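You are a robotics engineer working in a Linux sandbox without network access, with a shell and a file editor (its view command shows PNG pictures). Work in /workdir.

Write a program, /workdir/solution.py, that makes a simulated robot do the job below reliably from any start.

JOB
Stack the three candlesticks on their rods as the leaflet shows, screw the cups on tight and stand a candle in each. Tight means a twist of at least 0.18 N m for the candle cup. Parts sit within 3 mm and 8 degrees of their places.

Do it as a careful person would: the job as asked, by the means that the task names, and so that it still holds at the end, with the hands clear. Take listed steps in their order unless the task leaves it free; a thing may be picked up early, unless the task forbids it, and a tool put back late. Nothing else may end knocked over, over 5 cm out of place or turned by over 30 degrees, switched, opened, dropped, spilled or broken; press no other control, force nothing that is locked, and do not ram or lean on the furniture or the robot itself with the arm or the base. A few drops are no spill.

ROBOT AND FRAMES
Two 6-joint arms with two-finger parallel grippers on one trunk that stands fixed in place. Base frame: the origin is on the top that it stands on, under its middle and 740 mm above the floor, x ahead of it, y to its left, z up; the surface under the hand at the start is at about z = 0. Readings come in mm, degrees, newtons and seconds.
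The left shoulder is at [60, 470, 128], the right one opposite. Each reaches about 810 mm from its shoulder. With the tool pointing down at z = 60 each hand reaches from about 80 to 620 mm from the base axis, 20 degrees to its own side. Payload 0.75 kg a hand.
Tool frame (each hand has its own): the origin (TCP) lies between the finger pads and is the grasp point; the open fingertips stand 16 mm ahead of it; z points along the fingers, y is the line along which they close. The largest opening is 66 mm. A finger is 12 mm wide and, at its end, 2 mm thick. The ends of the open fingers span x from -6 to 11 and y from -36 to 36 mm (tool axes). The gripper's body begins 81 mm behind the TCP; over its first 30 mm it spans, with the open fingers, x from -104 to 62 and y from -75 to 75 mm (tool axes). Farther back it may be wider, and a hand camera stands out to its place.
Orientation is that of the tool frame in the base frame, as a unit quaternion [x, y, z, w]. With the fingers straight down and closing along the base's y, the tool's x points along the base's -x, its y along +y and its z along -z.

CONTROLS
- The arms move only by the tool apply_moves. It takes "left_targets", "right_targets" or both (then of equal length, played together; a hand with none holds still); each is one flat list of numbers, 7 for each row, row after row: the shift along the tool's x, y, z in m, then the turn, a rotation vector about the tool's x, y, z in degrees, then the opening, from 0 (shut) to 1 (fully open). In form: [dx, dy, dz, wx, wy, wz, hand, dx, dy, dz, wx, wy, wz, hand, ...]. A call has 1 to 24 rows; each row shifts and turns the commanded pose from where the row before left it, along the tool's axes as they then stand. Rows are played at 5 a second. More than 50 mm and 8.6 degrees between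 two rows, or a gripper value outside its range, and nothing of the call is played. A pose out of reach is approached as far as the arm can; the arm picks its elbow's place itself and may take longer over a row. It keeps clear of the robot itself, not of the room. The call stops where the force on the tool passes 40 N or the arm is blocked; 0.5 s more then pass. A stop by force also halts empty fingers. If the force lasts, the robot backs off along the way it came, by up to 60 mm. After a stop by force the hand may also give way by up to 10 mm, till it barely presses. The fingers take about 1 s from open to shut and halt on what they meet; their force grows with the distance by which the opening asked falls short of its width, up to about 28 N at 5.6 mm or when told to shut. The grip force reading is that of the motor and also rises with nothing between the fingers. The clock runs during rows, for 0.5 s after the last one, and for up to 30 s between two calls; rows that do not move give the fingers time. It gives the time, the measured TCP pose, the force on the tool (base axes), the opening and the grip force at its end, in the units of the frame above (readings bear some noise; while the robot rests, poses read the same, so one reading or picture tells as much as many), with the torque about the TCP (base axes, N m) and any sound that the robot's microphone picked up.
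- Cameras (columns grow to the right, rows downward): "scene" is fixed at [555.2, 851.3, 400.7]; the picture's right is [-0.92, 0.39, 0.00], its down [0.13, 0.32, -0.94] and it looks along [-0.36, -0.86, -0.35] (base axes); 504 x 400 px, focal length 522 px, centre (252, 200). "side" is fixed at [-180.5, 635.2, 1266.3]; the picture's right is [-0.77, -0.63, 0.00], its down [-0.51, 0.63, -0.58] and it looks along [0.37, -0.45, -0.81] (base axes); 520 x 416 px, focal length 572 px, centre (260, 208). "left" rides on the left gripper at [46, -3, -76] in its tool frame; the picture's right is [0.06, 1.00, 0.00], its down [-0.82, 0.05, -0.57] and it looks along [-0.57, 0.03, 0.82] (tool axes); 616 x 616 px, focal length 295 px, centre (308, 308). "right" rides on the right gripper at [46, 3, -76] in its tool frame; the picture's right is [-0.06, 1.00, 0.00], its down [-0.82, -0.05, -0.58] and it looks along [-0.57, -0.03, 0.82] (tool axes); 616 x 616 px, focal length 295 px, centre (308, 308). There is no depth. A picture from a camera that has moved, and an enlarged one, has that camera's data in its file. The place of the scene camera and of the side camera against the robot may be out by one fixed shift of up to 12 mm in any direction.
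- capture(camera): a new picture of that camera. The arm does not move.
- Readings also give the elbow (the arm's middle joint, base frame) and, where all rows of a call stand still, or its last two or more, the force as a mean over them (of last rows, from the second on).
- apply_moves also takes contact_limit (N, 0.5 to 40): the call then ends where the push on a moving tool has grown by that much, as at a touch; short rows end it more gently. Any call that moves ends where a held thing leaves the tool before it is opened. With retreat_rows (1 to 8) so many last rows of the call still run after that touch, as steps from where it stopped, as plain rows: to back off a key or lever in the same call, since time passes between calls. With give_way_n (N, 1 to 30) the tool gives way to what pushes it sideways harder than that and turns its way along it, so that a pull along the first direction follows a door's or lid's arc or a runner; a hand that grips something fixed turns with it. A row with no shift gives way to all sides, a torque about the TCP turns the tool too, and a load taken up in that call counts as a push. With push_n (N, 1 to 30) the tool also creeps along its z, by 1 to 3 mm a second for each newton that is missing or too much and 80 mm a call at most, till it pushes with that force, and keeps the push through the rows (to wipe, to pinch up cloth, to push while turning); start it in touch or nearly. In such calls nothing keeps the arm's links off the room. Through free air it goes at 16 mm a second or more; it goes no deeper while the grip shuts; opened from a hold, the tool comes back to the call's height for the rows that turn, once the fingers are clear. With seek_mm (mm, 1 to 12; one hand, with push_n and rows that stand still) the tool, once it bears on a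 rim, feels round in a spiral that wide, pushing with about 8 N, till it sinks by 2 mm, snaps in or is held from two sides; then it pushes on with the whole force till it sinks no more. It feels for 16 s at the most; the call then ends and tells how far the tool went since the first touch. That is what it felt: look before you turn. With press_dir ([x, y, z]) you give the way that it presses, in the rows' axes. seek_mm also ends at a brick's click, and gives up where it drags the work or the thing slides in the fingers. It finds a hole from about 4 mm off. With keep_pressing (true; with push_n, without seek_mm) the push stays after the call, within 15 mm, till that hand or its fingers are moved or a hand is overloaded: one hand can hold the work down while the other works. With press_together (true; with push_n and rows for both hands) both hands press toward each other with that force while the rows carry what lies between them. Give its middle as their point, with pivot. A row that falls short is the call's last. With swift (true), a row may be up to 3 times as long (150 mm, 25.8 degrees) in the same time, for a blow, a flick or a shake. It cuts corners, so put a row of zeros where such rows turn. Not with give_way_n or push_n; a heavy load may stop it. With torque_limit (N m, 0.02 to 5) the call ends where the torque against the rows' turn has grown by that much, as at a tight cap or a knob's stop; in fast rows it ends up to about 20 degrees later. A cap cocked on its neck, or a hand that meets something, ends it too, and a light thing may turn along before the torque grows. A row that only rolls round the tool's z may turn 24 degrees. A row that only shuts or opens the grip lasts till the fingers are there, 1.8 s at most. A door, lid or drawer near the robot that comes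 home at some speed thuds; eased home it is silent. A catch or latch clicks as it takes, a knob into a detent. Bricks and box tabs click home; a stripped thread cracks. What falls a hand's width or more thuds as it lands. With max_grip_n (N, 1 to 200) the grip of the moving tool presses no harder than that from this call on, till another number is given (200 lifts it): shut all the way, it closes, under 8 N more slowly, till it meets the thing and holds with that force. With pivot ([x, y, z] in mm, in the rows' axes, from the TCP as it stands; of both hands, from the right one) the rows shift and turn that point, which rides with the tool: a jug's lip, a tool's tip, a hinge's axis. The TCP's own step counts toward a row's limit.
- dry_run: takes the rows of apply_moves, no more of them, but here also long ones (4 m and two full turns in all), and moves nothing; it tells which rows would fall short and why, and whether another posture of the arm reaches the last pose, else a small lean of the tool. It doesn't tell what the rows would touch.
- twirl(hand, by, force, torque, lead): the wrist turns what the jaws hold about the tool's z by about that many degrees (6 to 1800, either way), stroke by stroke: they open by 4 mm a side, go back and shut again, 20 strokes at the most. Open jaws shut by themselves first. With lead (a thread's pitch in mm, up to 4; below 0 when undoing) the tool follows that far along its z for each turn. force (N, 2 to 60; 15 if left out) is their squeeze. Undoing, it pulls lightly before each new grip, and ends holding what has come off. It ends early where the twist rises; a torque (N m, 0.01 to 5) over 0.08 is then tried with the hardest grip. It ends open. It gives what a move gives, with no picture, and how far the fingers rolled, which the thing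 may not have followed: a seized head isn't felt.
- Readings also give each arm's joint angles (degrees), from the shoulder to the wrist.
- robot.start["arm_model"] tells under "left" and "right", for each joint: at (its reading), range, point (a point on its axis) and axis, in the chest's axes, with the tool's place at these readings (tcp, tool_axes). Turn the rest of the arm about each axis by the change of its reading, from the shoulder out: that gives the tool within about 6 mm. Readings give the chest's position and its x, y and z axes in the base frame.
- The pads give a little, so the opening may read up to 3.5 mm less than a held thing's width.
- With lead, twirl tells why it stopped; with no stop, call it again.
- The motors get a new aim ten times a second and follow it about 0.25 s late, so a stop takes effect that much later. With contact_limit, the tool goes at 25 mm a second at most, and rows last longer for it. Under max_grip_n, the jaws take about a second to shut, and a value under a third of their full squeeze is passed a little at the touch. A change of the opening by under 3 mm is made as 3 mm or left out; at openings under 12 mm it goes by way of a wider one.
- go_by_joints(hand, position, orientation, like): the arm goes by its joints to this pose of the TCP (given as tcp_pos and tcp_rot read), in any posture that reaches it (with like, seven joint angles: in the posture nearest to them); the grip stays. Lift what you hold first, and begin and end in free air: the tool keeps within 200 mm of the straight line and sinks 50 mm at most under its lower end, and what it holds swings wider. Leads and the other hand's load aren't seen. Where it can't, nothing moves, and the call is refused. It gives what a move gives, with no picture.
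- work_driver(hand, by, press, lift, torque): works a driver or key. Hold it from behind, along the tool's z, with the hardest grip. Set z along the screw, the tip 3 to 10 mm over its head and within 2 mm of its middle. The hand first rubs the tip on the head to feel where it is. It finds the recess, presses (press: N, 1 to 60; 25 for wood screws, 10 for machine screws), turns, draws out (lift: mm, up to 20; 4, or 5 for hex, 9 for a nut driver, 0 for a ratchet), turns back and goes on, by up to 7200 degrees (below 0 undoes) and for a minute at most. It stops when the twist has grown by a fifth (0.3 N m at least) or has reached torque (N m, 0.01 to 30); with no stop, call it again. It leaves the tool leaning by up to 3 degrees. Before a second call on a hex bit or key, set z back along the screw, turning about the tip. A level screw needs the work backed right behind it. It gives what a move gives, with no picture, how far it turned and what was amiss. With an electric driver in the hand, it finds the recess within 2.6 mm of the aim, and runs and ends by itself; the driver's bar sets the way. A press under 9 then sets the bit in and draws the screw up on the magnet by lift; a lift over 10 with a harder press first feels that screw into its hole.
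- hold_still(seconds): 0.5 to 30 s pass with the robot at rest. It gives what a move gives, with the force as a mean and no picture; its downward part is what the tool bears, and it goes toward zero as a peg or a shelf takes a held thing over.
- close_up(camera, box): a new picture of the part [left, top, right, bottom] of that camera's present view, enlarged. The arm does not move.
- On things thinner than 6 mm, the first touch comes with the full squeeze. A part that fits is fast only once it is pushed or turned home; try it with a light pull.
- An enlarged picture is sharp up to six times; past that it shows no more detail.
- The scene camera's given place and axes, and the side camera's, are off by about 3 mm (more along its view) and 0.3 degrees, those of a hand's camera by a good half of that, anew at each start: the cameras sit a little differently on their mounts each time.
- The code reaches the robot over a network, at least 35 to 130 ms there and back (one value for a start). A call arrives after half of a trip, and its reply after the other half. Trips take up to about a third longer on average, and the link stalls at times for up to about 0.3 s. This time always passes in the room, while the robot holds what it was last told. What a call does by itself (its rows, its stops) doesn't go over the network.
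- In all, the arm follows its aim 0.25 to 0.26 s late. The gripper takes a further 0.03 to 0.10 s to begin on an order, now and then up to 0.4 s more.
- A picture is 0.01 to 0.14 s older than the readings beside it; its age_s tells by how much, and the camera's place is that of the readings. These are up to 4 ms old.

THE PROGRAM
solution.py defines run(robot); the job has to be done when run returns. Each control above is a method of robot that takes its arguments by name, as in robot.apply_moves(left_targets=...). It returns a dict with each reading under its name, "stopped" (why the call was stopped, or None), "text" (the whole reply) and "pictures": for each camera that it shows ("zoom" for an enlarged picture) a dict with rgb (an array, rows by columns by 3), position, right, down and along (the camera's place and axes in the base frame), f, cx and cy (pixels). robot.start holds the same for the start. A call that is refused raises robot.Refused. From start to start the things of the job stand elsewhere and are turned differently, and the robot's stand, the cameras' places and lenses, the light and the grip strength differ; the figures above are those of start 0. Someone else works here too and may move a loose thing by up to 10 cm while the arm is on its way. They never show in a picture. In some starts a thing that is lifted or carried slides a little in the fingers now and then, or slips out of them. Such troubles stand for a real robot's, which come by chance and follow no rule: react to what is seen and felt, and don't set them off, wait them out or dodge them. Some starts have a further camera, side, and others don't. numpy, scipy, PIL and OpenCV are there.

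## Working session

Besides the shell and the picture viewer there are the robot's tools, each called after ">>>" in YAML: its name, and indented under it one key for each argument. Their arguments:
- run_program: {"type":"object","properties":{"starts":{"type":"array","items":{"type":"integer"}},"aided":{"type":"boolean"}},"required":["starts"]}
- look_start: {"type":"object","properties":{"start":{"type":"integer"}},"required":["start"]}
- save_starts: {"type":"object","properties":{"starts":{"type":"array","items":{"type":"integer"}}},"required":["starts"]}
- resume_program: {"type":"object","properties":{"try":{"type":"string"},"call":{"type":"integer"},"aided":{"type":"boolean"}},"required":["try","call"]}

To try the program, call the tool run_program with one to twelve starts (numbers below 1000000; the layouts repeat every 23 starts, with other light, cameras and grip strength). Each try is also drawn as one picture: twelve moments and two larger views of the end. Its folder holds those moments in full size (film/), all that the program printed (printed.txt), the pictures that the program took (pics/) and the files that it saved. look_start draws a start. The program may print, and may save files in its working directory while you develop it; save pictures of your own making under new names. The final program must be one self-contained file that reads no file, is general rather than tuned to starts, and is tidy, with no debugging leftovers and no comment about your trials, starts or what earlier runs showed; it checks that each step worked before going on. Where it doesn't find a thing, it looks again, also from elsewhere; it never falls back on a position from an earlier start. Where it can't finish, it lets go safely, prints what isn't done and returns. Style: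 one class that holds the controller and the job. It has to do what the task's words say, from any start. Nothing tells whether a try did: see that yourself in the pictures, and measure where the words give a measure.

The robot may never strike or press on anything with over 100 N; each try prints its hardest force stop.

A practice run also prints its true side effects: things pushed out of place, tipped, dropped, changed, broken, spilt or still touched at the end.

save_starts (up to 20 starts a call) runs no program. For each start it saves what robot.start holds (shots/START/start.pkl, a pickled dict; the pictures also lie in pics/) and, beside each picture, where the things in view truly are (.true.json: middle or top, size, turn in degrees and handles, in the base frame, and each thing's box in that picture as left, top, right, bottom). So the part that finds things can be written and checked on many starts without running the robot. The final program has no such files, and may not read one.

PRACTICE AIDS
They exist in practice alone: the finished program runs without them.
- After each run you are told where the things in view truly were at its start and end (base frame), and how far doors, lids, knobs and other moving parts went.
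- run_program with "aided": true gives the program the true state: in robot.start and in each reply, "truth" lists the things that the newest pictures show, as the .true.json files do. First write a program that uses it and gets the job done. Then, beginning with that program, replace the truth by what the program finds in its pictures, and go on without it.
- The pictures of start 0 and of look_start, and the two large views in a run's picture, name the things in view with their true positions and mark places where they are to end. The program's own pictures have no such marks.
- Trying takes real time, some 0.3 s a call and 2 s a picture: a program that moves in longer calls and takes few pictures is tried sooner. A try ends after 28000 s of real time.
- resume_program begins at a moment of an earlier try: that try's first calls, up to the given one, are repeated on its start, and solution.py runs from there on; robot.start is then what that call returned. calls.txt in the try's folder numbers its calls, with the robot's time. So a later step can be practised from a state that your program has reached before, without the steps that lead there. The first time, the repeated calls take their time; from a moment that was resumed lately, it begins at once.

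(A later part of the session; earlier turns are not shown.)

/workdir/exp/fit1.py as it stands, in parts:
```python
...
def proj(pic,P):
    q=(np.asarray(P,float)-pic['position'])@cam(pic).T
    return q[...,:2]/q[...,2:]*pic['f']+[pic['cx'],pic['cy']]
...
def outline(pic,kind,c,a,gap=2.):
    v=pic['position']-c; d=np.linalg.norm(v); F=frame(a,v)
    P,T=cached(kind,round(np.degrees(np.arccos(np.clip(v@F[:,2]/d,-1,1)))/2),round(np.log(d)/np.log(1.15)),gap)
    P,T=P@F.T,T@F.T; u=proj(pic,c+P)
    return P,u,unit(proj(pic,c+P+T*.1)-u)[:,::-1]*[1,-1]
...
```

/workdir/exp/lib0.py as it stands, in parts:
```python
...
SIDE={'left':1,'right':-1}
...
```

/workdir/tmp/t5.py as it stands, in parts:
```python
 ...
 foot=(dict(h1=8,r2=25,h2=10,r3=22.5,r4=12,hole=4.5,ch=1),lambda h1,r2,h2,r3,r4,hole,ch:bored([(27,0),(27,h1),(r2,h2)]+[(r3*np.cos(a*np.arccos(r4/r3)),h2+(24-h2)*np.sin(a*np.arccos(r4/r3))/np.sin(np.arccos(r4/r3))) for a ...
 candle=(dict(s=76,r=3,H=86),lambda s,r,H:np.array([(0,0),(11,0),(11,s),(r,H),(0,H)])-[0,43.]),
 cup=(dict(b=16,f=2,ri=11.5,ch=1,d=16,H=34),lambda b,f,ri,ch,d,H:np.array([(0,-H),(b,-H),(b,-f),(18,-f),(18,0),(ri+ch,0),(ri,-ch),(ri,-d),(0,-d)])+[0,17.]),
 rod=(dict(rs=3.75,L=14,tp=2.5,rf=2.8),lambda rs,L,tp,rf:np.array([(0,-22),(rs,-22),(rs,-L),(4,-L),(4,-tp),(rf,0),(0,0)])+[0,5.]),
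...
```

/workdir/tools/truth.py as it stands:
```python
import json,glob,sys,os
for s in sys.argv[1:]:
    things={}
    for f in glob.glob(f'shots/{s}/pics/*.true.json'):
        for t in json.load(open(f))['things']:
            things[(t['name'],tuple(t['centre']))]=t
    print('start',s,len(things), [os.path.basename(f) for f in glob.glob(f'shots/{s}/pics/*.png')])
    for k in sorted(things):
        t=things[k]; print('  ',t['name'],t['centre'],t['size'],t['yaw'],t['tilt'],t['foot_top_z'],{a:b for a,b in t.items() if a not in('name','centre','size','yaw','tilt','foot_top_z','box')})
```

View /workdir/tmp/m.png

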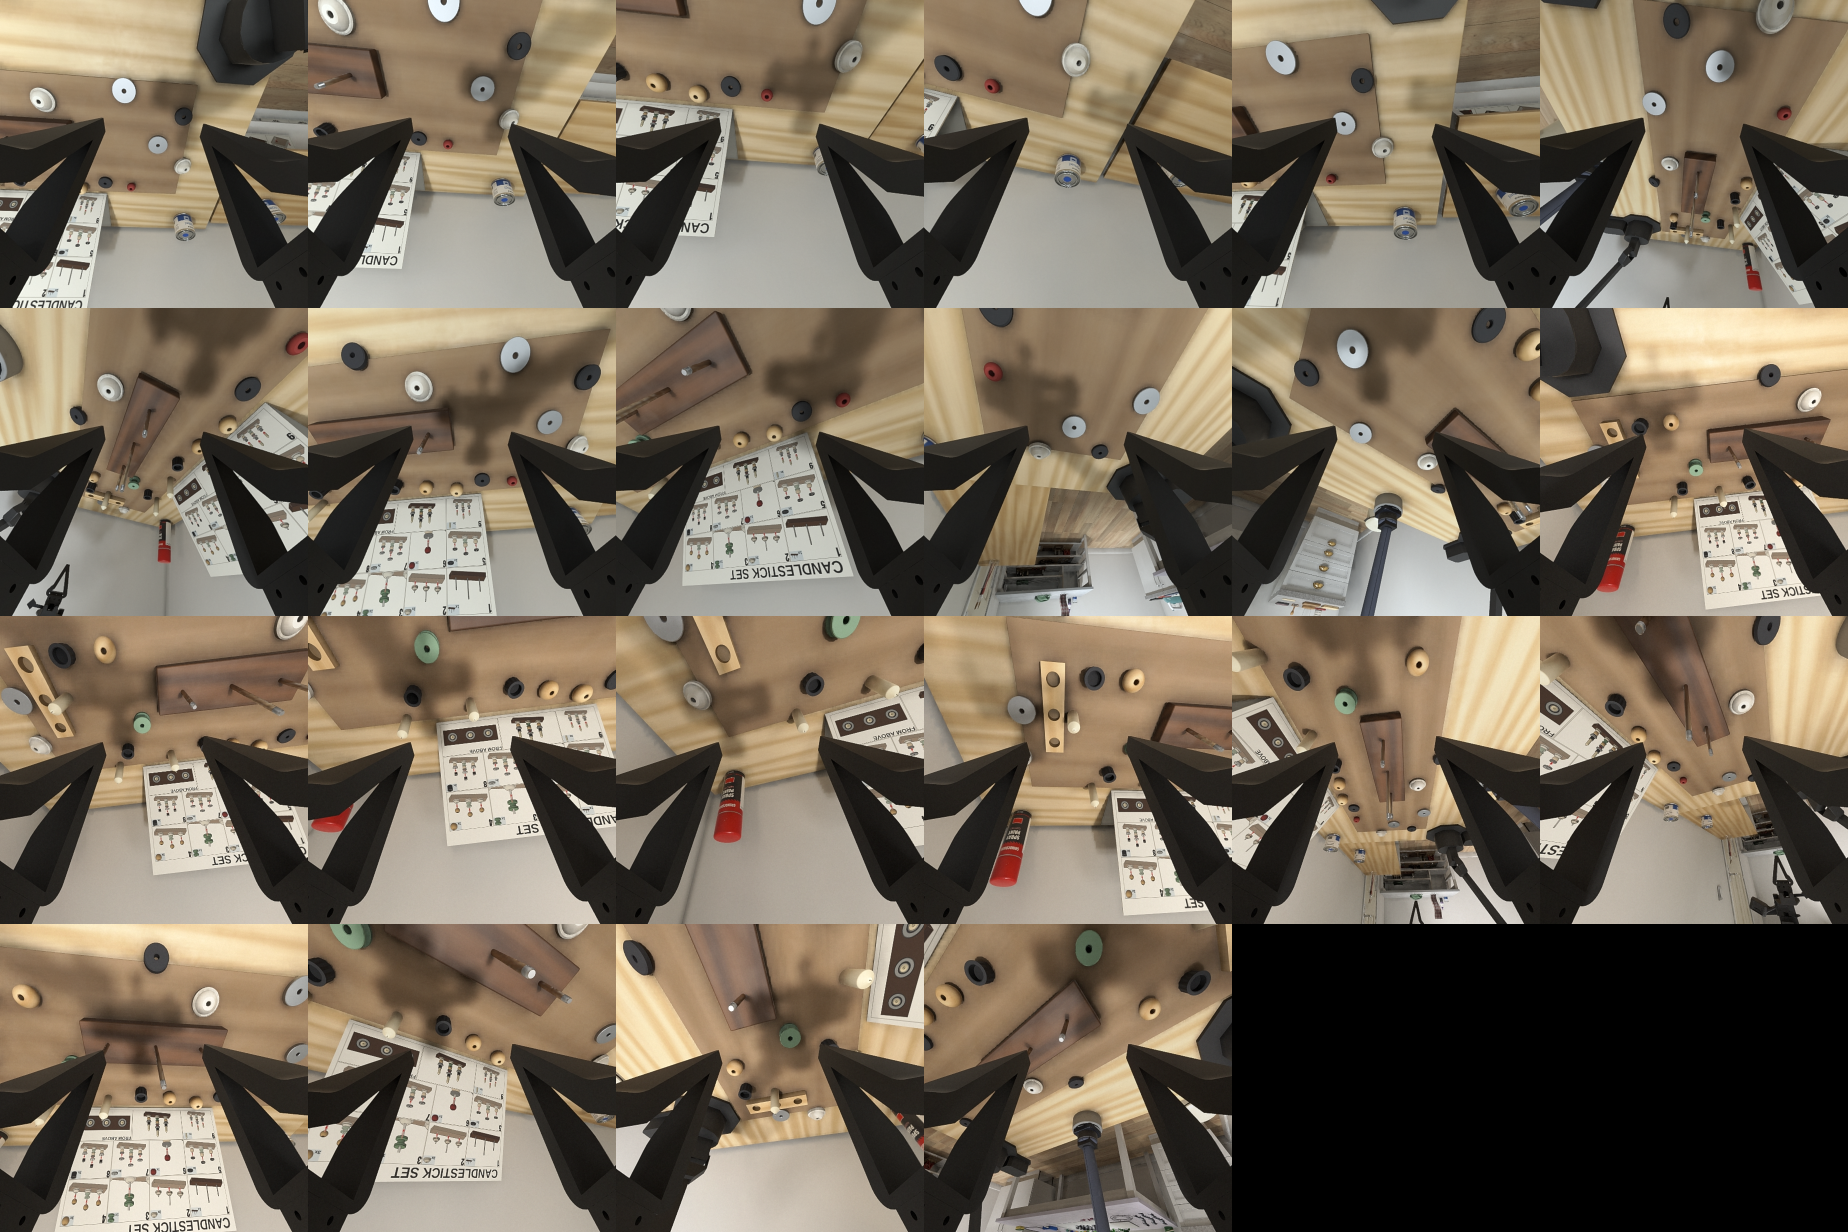

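```bash
cd /workdir; export OMP_NUM_THREADS=1; cat tmp/t4.py; python - <<'E'
import pickle,cv2,numpy as np,sys,glob
ims=[]
for f in sorted(glob.glob('runs/00[78]*/log.pkl')):
    tr,log=pickle.load(open(f,'rb'))
    for k in (12,15):
        im=cv2.imdecode(log[k][3]['rgb'],1)[:400]
        ims.append(cv2.resize(im,(462,300),interpolation=cv2.INTER_AREA))
cv2.imwrite('tmp/m.png',np.vstack([np.hstack(ims[i:i+4]) for i in range(0,24,4)])[:,:,::-1])
E
```

```text
import sys,pickle,time,glob; sys.path.insert(0,'exp')
from fit1 import *
from lib0 import *
for f in sorted(glob.glob('runs/009*/log.pkl')):
    log=pickle.load(open(f,'rb')); ims=[]
    for tag,h,P,cmd,r,z in log:
        z['rgb']=cv2.imdecode(z['rgb'],1)
        if tag=='spool':
            s,c,a=locate(z,tag,P,cone(UP,9,4),25); q=ik(h,*pose(h,r))
            print(cmd[0],np.array(r[h+'_tcp_pos'])-cmd[0],np.degrees(q-ik(h,*cmd)),'|',(c-P).round(2),np.degrees(a[:2]).round(1),round(s,2))
        else: ims.append(cv2.resize(z['rgb'],(320,320),interpolation=cv2.INTER_AREA))
ims+=[0*ims[0]]*(24-len(ims))
cv2.imwrite('tmp/m.png',np.vstack([np.hstack(ims[i:i+6]) for i in range(0,24,6)])[:,:,::-1])
```

View /workdir/tmp/m.png

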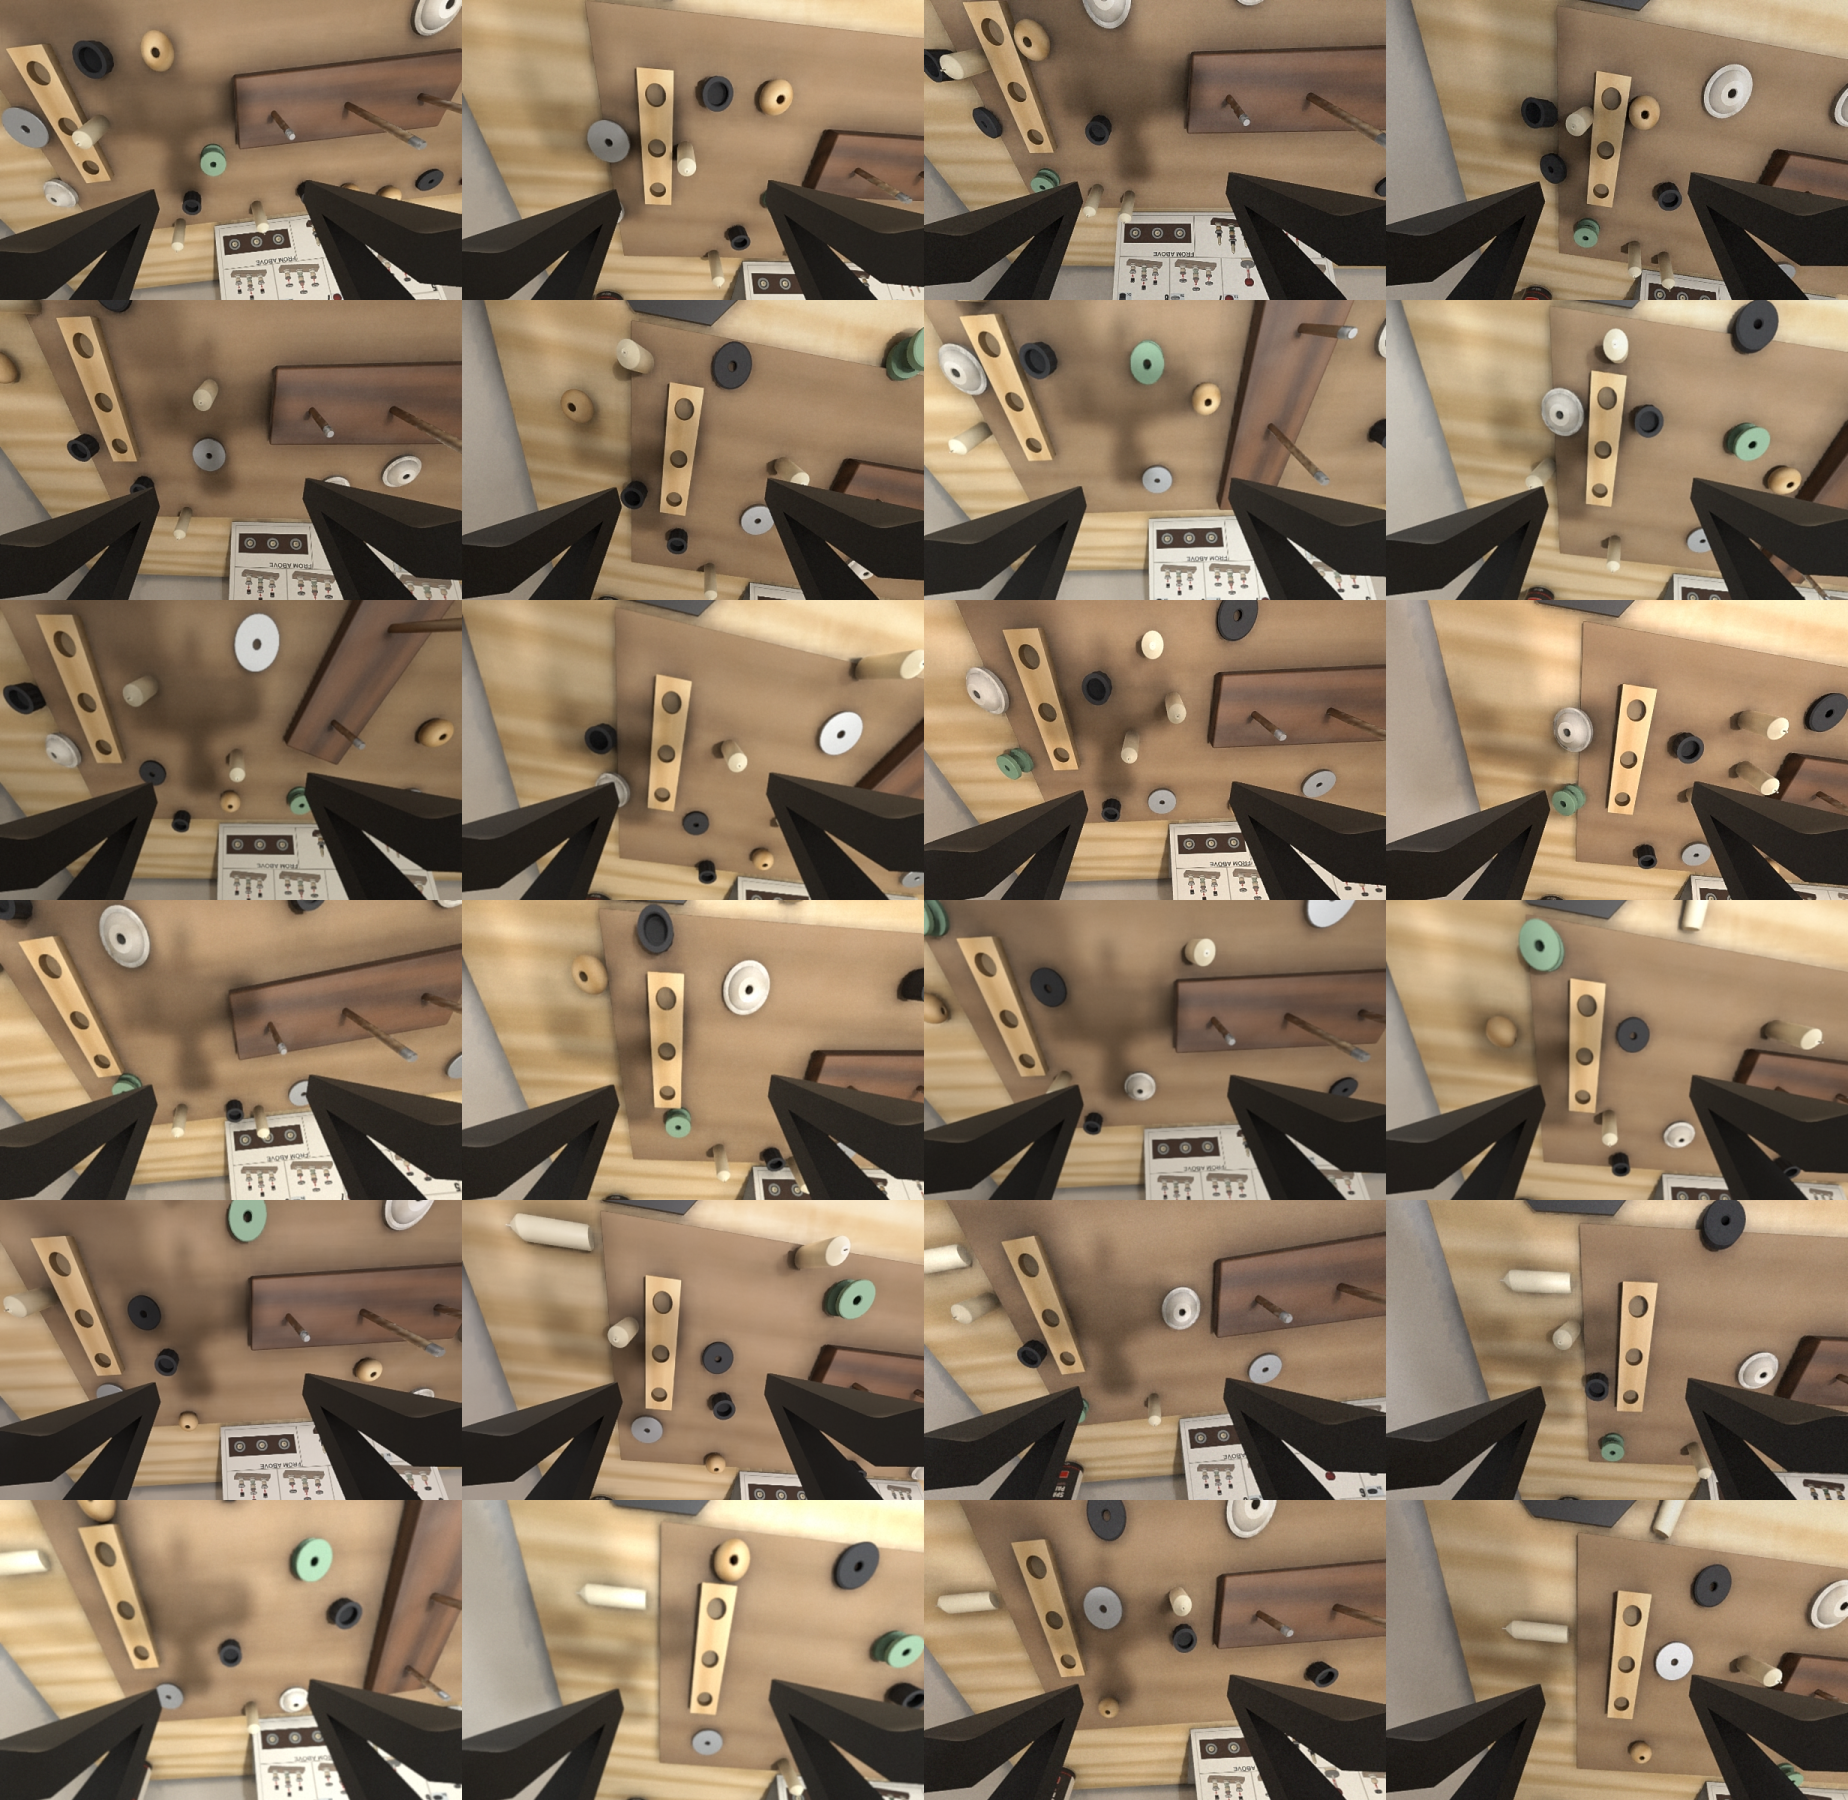

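```bash
cd /workdir; export OMP_NUM_THREADS=1; sed -i "s/candle=(dict(s=76,r=3,H=86)/candle=(dict(s=70,r=3,H=80)/" tmp/t5.py; sed -i "s/cup=(dict(b=16,f=2,ri=11.5,ch=1,d=16,H=34),lambda b,f,ri,ch,d,H:np.array(\[(0,-H),(b,-H),(b,-f),(18,-f),(18,0)/cup=(dict(b=16,f=2,ri=11.4,ch=1,d=16,H=32),lambda b,f,ri,ch,d,H:np.array([(0,-H),(b,-H),(b,-f),(17,-f),(17,0)/" tmp/t5.py; python tmp/t5.py candle cup rod; python tools/truth.py 0 13 | grep -i -E "candle|plank"
```

```text
candle {'s': 69.55, 'r': 3.0, 'H': 79.9} 0.419
    [ 309.4 -418.    53.5] [2.7 3.6]
    [ 307.7 -413.9   44.4] [1.4 4. ]
    [ 501.3 -348.3   46. ] [-0.5  0. ]
    [ 500.  -349.2   42.2] [ 2.5 -0.6]
    [ 501.5 -346.9   43.6] [-0.6  0. ]
    [ 500.4 -348.4   40. ] [ 2.  -0.5]
cup {'b': 16.14, 'f': 2.1, 'ri': 11.4, 'ch': 1.05, 'd': 16.05, 'H': 29.81} 0.434
    [ 449.8 -307.4   24.6] [ 0.9 -0.6]
    [ 444.1 -311.3   21.3] [ 1.1 -0.2]
    [ 447.3 -309.6   23.9] [0.6 0. ]
    [ 442.2 -312.2   18.1] [ 1.1 -0.3]
    [ 449.2 -306.8   22.1] [ 1.1 -0.5]
    [ 444.1 -310.1   19. ] [ 1.2 -0.3]
    [ 447.3 -308.6   21.5] [ 0.7 -0.1]
    [ 442.8 -311.7   16. ] [ 1.3 -0.3]
rod {'rs': 4.03, 'L': 13.95, 'tp': 2.73, 'rf': 2.94} 0.42
    [ 314.1 -167.9  126.4] [ 0.3 -0.1]
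    [ 313.4 -170.3  124. ] [-0.5  0.1]
    [ 313.3 -173.1  119.2] [-1.5  0.1]
    [ 313.3 -173.1  119.1] [-1.6  0.1]
    [318.4 -62.6 181.3] [0.3 0.3]
    [316.7 -65.  179.7] [-0.8  0.5]
    [316.6 -67.3 179.2] [-0.4 -1.4]
    [ 313.5 -167.7  123.7] [ 0.5 -0.2]
    [ 312.8 -169.5  121.1] [-0.5  0. ]
    [ 313.7 -172.4  116.9] [-1.6  0. ]
    [ 313.7 -172.5  116.8] [-1.6  0. ]
    [317.8 -62.2 179. ] [0.3 0.1]
    [316.  -64.2 176.8] [-0.6  0.4]
    [315.7 -66.9 177.2] [-0.4 -1.6]
   candlestick plank [315.0, -65.0, 97.0] [300.0, 90.0, 176.0] -90.0 0 [9.0, 185.0] {}
   dinner candle [309.0, -407.0, 52.0] [22.0, 22.0, 86.0] 34.0 0 [9.0, 95.0] {}
   dinner candle [508.0, -341.0, 52.0] [22.0, 22.0, 86.0] -71.0 0 [9.0, 95.0] {}
   candlestick plank [315.0, -65.0, 97.0] [300.0, 90.0, 176.0] -90.0 0 [9.0, 185.0] {}
   dinner candle [195.0, -569.0, 11.0] [22.0, 22.0, 86.0] 0.0 90 [-4.0, 26.0] {}
   dinner candle [278.0, -487.0, 52.0] [22.0, 22.0, 86.0] 169.0 0 [9.0, 95.0] {}
```

View /workdir/tmp/m.png

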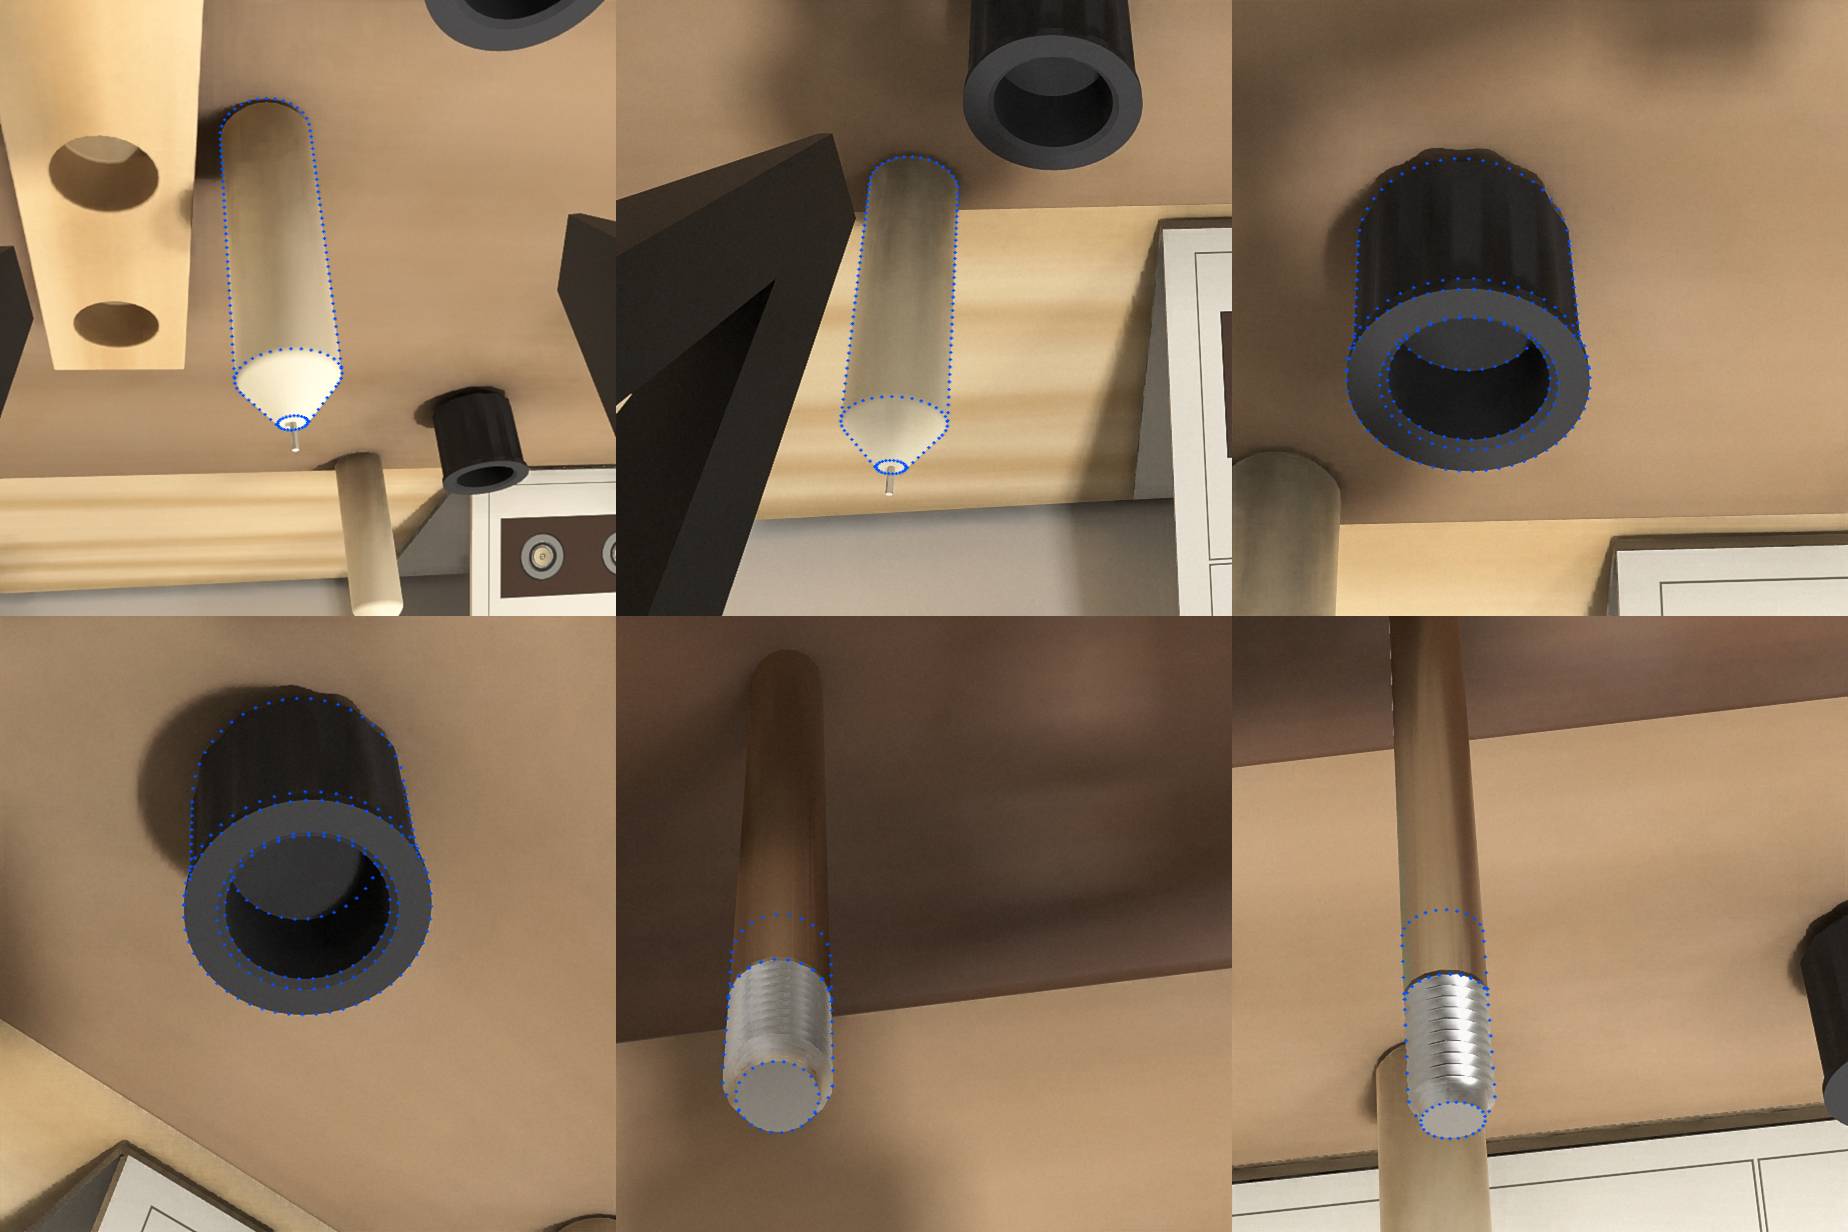

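```bash
cd /workdir; export OMP_NUM_THREADS=1
cat > tmp/c1.py <<'E'
import sys,pickle,glob; sys.path.insert(0,'exp')
from fit1 import *
from lib0 import *
res=pickle.load(open('tmp/obs.pkl','rb'))
import matplotlib
E
python -c "import matplotlib" ; cat > tmp/c1.py <<'E'
import sys,pickle,glob; sys.path.insert(0,'exp')
from fit1 import *
from lib0 import *
res=pickle.load(open('tmp/obs.pkl','rb'))
def feat(im):
    L=np.log(im.astype(np.float32)+8); return np.stack([L.mean(-1),L[...,0]-L[...,2],L[...,0]-L[...,1]],-1)
S={}
for f,_,out in res:
    T,log=pickle.load(open(f,'rb'))
    for l in log: l[3]['rgb']=cv2.imdecode(l[3]['rgb'],1)
    g=np.array([(x,y,9) for x in range(210,480,10) for y in range(-380,300,10)],float)
    mat={}
    for h in SIDE:
        v=[];per=[]
        for hh,_,_,pic in log:
            if hh!=h: continue
            u=proj(pic,g);ok=((g-pic['position'])@pic['along']>50)&(u[:,0]>0)&(u[:,0]<615)&(u[:,1]>0)&(u[:,1]<230);u=u[ok].astype(int)
            v.append(feat(pic['rgb'][u[:,1],u[:,0]])); per.append(np.median(feat(pic['rgb'][330:340,20:40]).reshape(-1,3),0)[0])
        mat[h]=np.median(np.vstack(v),0); print(f[-14:-8],h,mat[h],np.array([np.median(x,0)[0] for x in v if len(x)>50]),np.round(per,1))
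    for k,kind,c,s,u,c2,a in out:
        if s<.3: continue
        h,_,_,pic=log[k]; m=np.zeros((616,616),np.uint8); cv2.fillConvexPoly(m,cv2.convexHull(outline(pic,kind,c2,a)[1].astype(np.int32)),1); m=cv2.erode(m,np.ones((3,3)))>0
        S.setdefault(kind,[]).append(np.median(feat(pic['rgb'][m]),0)-mat[h])
for k,v in S.items(): print(k,len(v),*np.percentile(v,[1,10,50,90,99],axis=0).T)
E
python tmp/c1.py
```

```text
tart23 left [4.77 0.39 0.16] [4.88 4.85 4.82 4.84 4.82 4.7  4.66 4.66 4.59 4.79 4.81] [3.6 3.5 3.5 3.5 3.4 3.5 3.6 3.5 3.5 3.5 3.7]
tart23 right [4.81 0.45 0.2 ] [4.96 4.77 4.82 4.89 4.94 4.82 4.75 4.84 4.78 4.81 4.71] [4.1 4.1 4.1 4.1 4.2 4.1 4.1 4.2 4.  4.2 4.1]
tart24 left [4.81 0.52 0.24] [4.86 4.93 4.82 4.79 4.98 4.93 4.77 4.72 4.77 4.69 4.76] [3.5 3.6 3.5 3.4 3.6 3.7 3.7 3.6 3.7 3.4 3.5]
tart24 right [4.69 0.42 0.19] [4.61 4.69 4.79 4.75 4.85 4.66 4.65 4.67 4.68 4.57 4.66] [3.3 3.5 3.6 3.5 3.4 3.4 3.4 3.3 3.3 3.5 3.5]
tart25 left [4.86 0.39 0.16] [4.92 4.92 4.87 4.95 4.88 4.85 4.81 4.76 4.77 4.83 4.97] [3.7 3.6 3.6 3.7 3.5 3.7 3.8 3.7 3.8 3.7 3.9]
tart25 right [4.7  0.46 0.21] [4.81 4.65 4.7  4.75 4.89 4.73 4.64 4.68 4.63 4.66 4.7 ] [3.6 3.5 3.5 3.4 3.5 3.5 3.5 3.4 3.4 3.6 3.6]
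tart26 left [4.86 0.46 0.2 ] [4.86 4.89 4.86 4.89 4.86 4.83 4.9  4.81 4.67 4.96 4.9 ] [3.6 3.5 3.6 3.5 3.5 3.6 3.7 3.7 3.6 3.7 3.8]
tart26 right [4.86 0.4  0.17] [4.84 4.86 4.8  5.01 5.01 4.94 4.78 4.93 4.85 4.75 4.71] [3.8 3.8 3.8 3.8 3.6 3.8 3.8 3.7 3.5 3.8 3.7]
tart27 left [4.85 0.54 0.25] [4.87 4.93 4.91 4.82 4.87 4.86 4.85 4.7  4.8  4.79 4.81] [3.5 3.5 3.6 3.5 3.5 3.7 3.6 3.6 3.6 3.5 3.6]
tart27 right [4.72 0.47 0.2 ] [4.77 4.62 4.7  4.81 4.97 4.64 4.69 4.79 4.74 4.63 4.71] [3.5 3.4 3.6 3.5 3.6 3.4 3.4 3.5 3.4 3.5 3.6]
tart28 left [4.81 0.5  0.21] [4.75 4.82 4.93 4.76 4.82 4.86 4.82 4.67 4.74 4.88 4.85] [3.4 3.5 3.6 3.4 3.5 3.6 3.7 3.6 3.6 3.6 3.6]
tart28 right [4.84 0.48 0.22] [5.04 4.79 4.91 4.92 4.94 4.92 4.74 4.69 4.81 4.81 4.92] [4.1 3.8 3.8 3.8 3.7 3.8 3.7 3.7 3.6 3.8 3.9]
tart29 left [4.9  0.38 0.14] [5.06 4.91 4.9  4.98 4.97 5.   4.85 4.8  4.79 4.92 4.83] [3.8 3.6 3.6 3.7 3.6 3.8 3.7 3.7 3.8 3.7 3.7]
tart29 right [4.85 0.46 0.2 ] [5.02 4.8  4.74 4.88 5.04 4.85 4.81 4.89 4.85 4.75 4.76] [3.8 3.7 3.6 3.7 3.7 3.6 3.7 3.7 3.6 3.7 3.7]
tart31 left [4.91 0.45 0.21] [4.9  4.94 4.96 5.02 4.99 4.95 4.86 4.79 4.81 4.9  4.88] [3.6 3.6 3.7 3.7 3.7 3.7 3.8 3.7 3.8 3.7 3.7]
tart31 right [4.79 0.44 0.2 ] [4.87 4.7  4.78 4.84 4.97 4.9  4.81 4.75 4.81 4.72 4.7 ] [3.7 3.6 3.6 3.6 3.6 3.7 3.7 3.5 3.5 3.6 3.6]
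tart36 left [4.85 0.47 0.2 ] [4.93 4.85 4.85 4.9  4.86 4.9  4.88 4.77 4.71 4.83 4.85] [3.7 3.5 3.5 3.6 3.5 3.6 3.6 3.7 3.6 3.5 3.6]
tart36 right [4.8  0.42 0.2 ] [4.88 4.72 4.72 4.96 4.98 4.9  4.77 4.79 4.71 4.82 4.79] [3.7 3.6 3.6 3.7 3.6 3.7 3.6 3.6 3.4 3.7 3.7]
tart37 left [4.75 0.42 0.19] [4.7  4.76 4.9  4.74 4.77 4.85 4.7  4.58 4.59 4.78 4.9 ] [3.4 3.4 3.6 3.5 3.4 3.7 3.6 3.5 3.5 3.6 3.7]
tart37 right [4.77 0.42 0.2 ] [4.68 4.8  4.87 4.78 4.93 4.81 4.64 4.66 4.73 4.7  4.93] [3.7 3.7 3.6 3.6 3.6 3.6 3.5 3.6 3.5 3.6 3.8]
tart38 left [4.8  0.4  0.18] [4.78 4.89 4.77 4.8  4.83 4.86 4.62 4.72 4.69 4.85 4.87] [3.5 3.6 3.6 3.5 3.5 3.6 3.6 3.6 3.6 3.6 3.7]
tart38 right [4.94 0.41 0.18] [4.99 4.97 4.81 4.95 5.16 4.96 4.88 4.9  4.88 5.11 4.99] [4.3 4.4 4.2 4.2 4.4 4.2 4.3 4.3 4.2 4.4 4.3]
tart43 left [4.83 0.45 0.2 ] [4.88 4.85 4.84 4.92 4.89 4.93 4.77 4.7  4.77 4.72 4.93] [3.6 3.6 3.6 3.7 3.6 3.7 3.7 3.6 3.8 3.5 3.8]
tart43 right [4.82 0.45 0.2 ] [4.93 4.8  4.86 4.88 4.92 4.9  4.83 4.72 4.75 4.74 4.85] [3.8 3.6 3.7 3.6 3.6 3.7 3.7 3.6 3.5 3.6 3.7]
disc 159 [-1.04 -0.94 -0.62 -0.46 -0.33] [-0.44 -0.44 -0.43 -0.41 -0.4 ] [-0.19 -0.19 -0.18 -0.17 -0.16]
small 63 [-0.92 -0.82 -0.55 -0.45 -0.38] [0.41 0.42 0.45 0.48 0.5 ] [0.54 0.56 0.58 0.59 0.6 ]
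plate 159 [-0.03  0.11  0.34  0.64  0.77] [-0.46 -0.44 -0.42 -0.39 -0.36] [-0.21 -0.2  -0.19 -0.18 -0.16]
foot 186 [0.09 0.32 0.48 0.57 0.63] [-0.34 -0.33 -0.31 -0.3  -0.27] [-0.16 -0.15 -0.15 -0.14 -0.13]
bead 181 [-0.58  0.04  0.25  0.4   0.51] [-0.34 -0.02  0.07  0.13  0.16] [-0.15 -0.04 -0.    0.02  0.04]
spool 53 [-0.36 -0.23  0.21  0.4   0.43] [-0.43 -0.42 -0.41 -0.4  -0.38] [-0.37 -0.36 -0.35 -0.35 -0.34]Traceback (most recent call last):
  File "<string>", line 1, in <module>
    import matplotlib
ModuleNotFoundError: No module named 'matplotlib'
```

```bash
cd /workdir; export OMP_NUM_THREADS=1; cat > tmp/c2.py <<'E'
import sys,pickle,glob; sys.path.insert(0,'exp')
from fit1 import *
def feat(im):
    L=np.log(im.astype(np.float32)+8); return np.stack([L.mean(-1),L[...,0]-L[...,2],L[...,0]-L[...,1]],-1)
rows=[]
for s,k,mat,pts in (('008_start36',15,(4.8,.42,.2),dict(cand_ly=(120,45),cand_up=(470,75),cand2=(213,178),table=(100,200),table2=(400,20),rack=(268,120),plank=(570,230),cup=(345,275),rackside=(247,200),mat=(420,200),shadow=(200,120))),('007_start24',12,(4.69,.42,.19),dict(cand=(30,85),cand2=(222,260),cand3=(272,270),plank=(450,110),plankside=(355,120),plank2=(420,150),shadow=(230,130),leaf=(320,330),table=(100,330),cup=(232,180))),('008_start38',15,(4.94,.41,.18),dict(cand=(200,128),table=(100,100),table2=(520,15),rack=(340,170),bead=(345,70),mat=(420,200)))):
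    T,log=pickle.load(open(f'runs/{s}/log.pkl','rb')); im=cv2.imdecode(log[k][3]['rgb'],1)[:400]
    F=cv2.blur(feat(im),(3,3))-mat
    print({n:F[y,x].round(2).tolist() for n,(x,y) in pts.items()})
    g=lambda v:np.repeat(np.clip(v,0,255)[...,None],3,2).astype(np.uint8)
    rows.append(np.hstack([im,g(128+F[...,1]*400),g(128+(F[...,2]-.45*F[...,1])*1200)]))
cv2.imwrite('tmp/m.png',np.vstack(rows)[:,:,::-1])
E
python tmp/c2.py
```

```text
{'cand_ly': [0.58, -0.25, -0.14], 'cand_up': [0.11, 0.02, -0.04], 'cand2': [0.53, -0.22, -0.13], 'table': [0.18, 0.06, -0.01], 'table2': [0.62, -0.17, -0.11], 'rack': [0.42, 0.0, -0.04], 'plank': [-0.19, -0.08, 0.02], 'cup': [-0.75, -0.44, -0.18], 'rackside': [0.16, 0.05, -0.02], 'mat': [0.28, -0.03, -0.01], 'shadow': [0.01, -0.0, 0.0]}
{'cand': [0.64, -0.23, -0.13], 'cand2': [0.02, -0.05, -0.06], 'cand3': [0.16, -0.1, -0.08], 'plank': [-0.09, -0.11, -0.0], 'plankside': [-0.69, 0.14, 0.13], 'plank2': [-0.61, 0.18, 0.11], 'shadow': [-0.32, 0.0, 0.01], 'leaf': [0.61, -0.33, -0.17], 'table': [-1.15, -0.2, -0.08], 'cup': [-0.76, -0.43, -0.19]}
{'cand': [0.6, -0.32, -0.18], 'table': [0.27, -0.07, -0.07], 'table2': [0.55, -0.17, -0.17], 'rack': [0.49, -0.06, -0.1], 'bead': [0.2, 0.08, -0.01], 'mat': [0.23, -0.02, -0.02]}
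```

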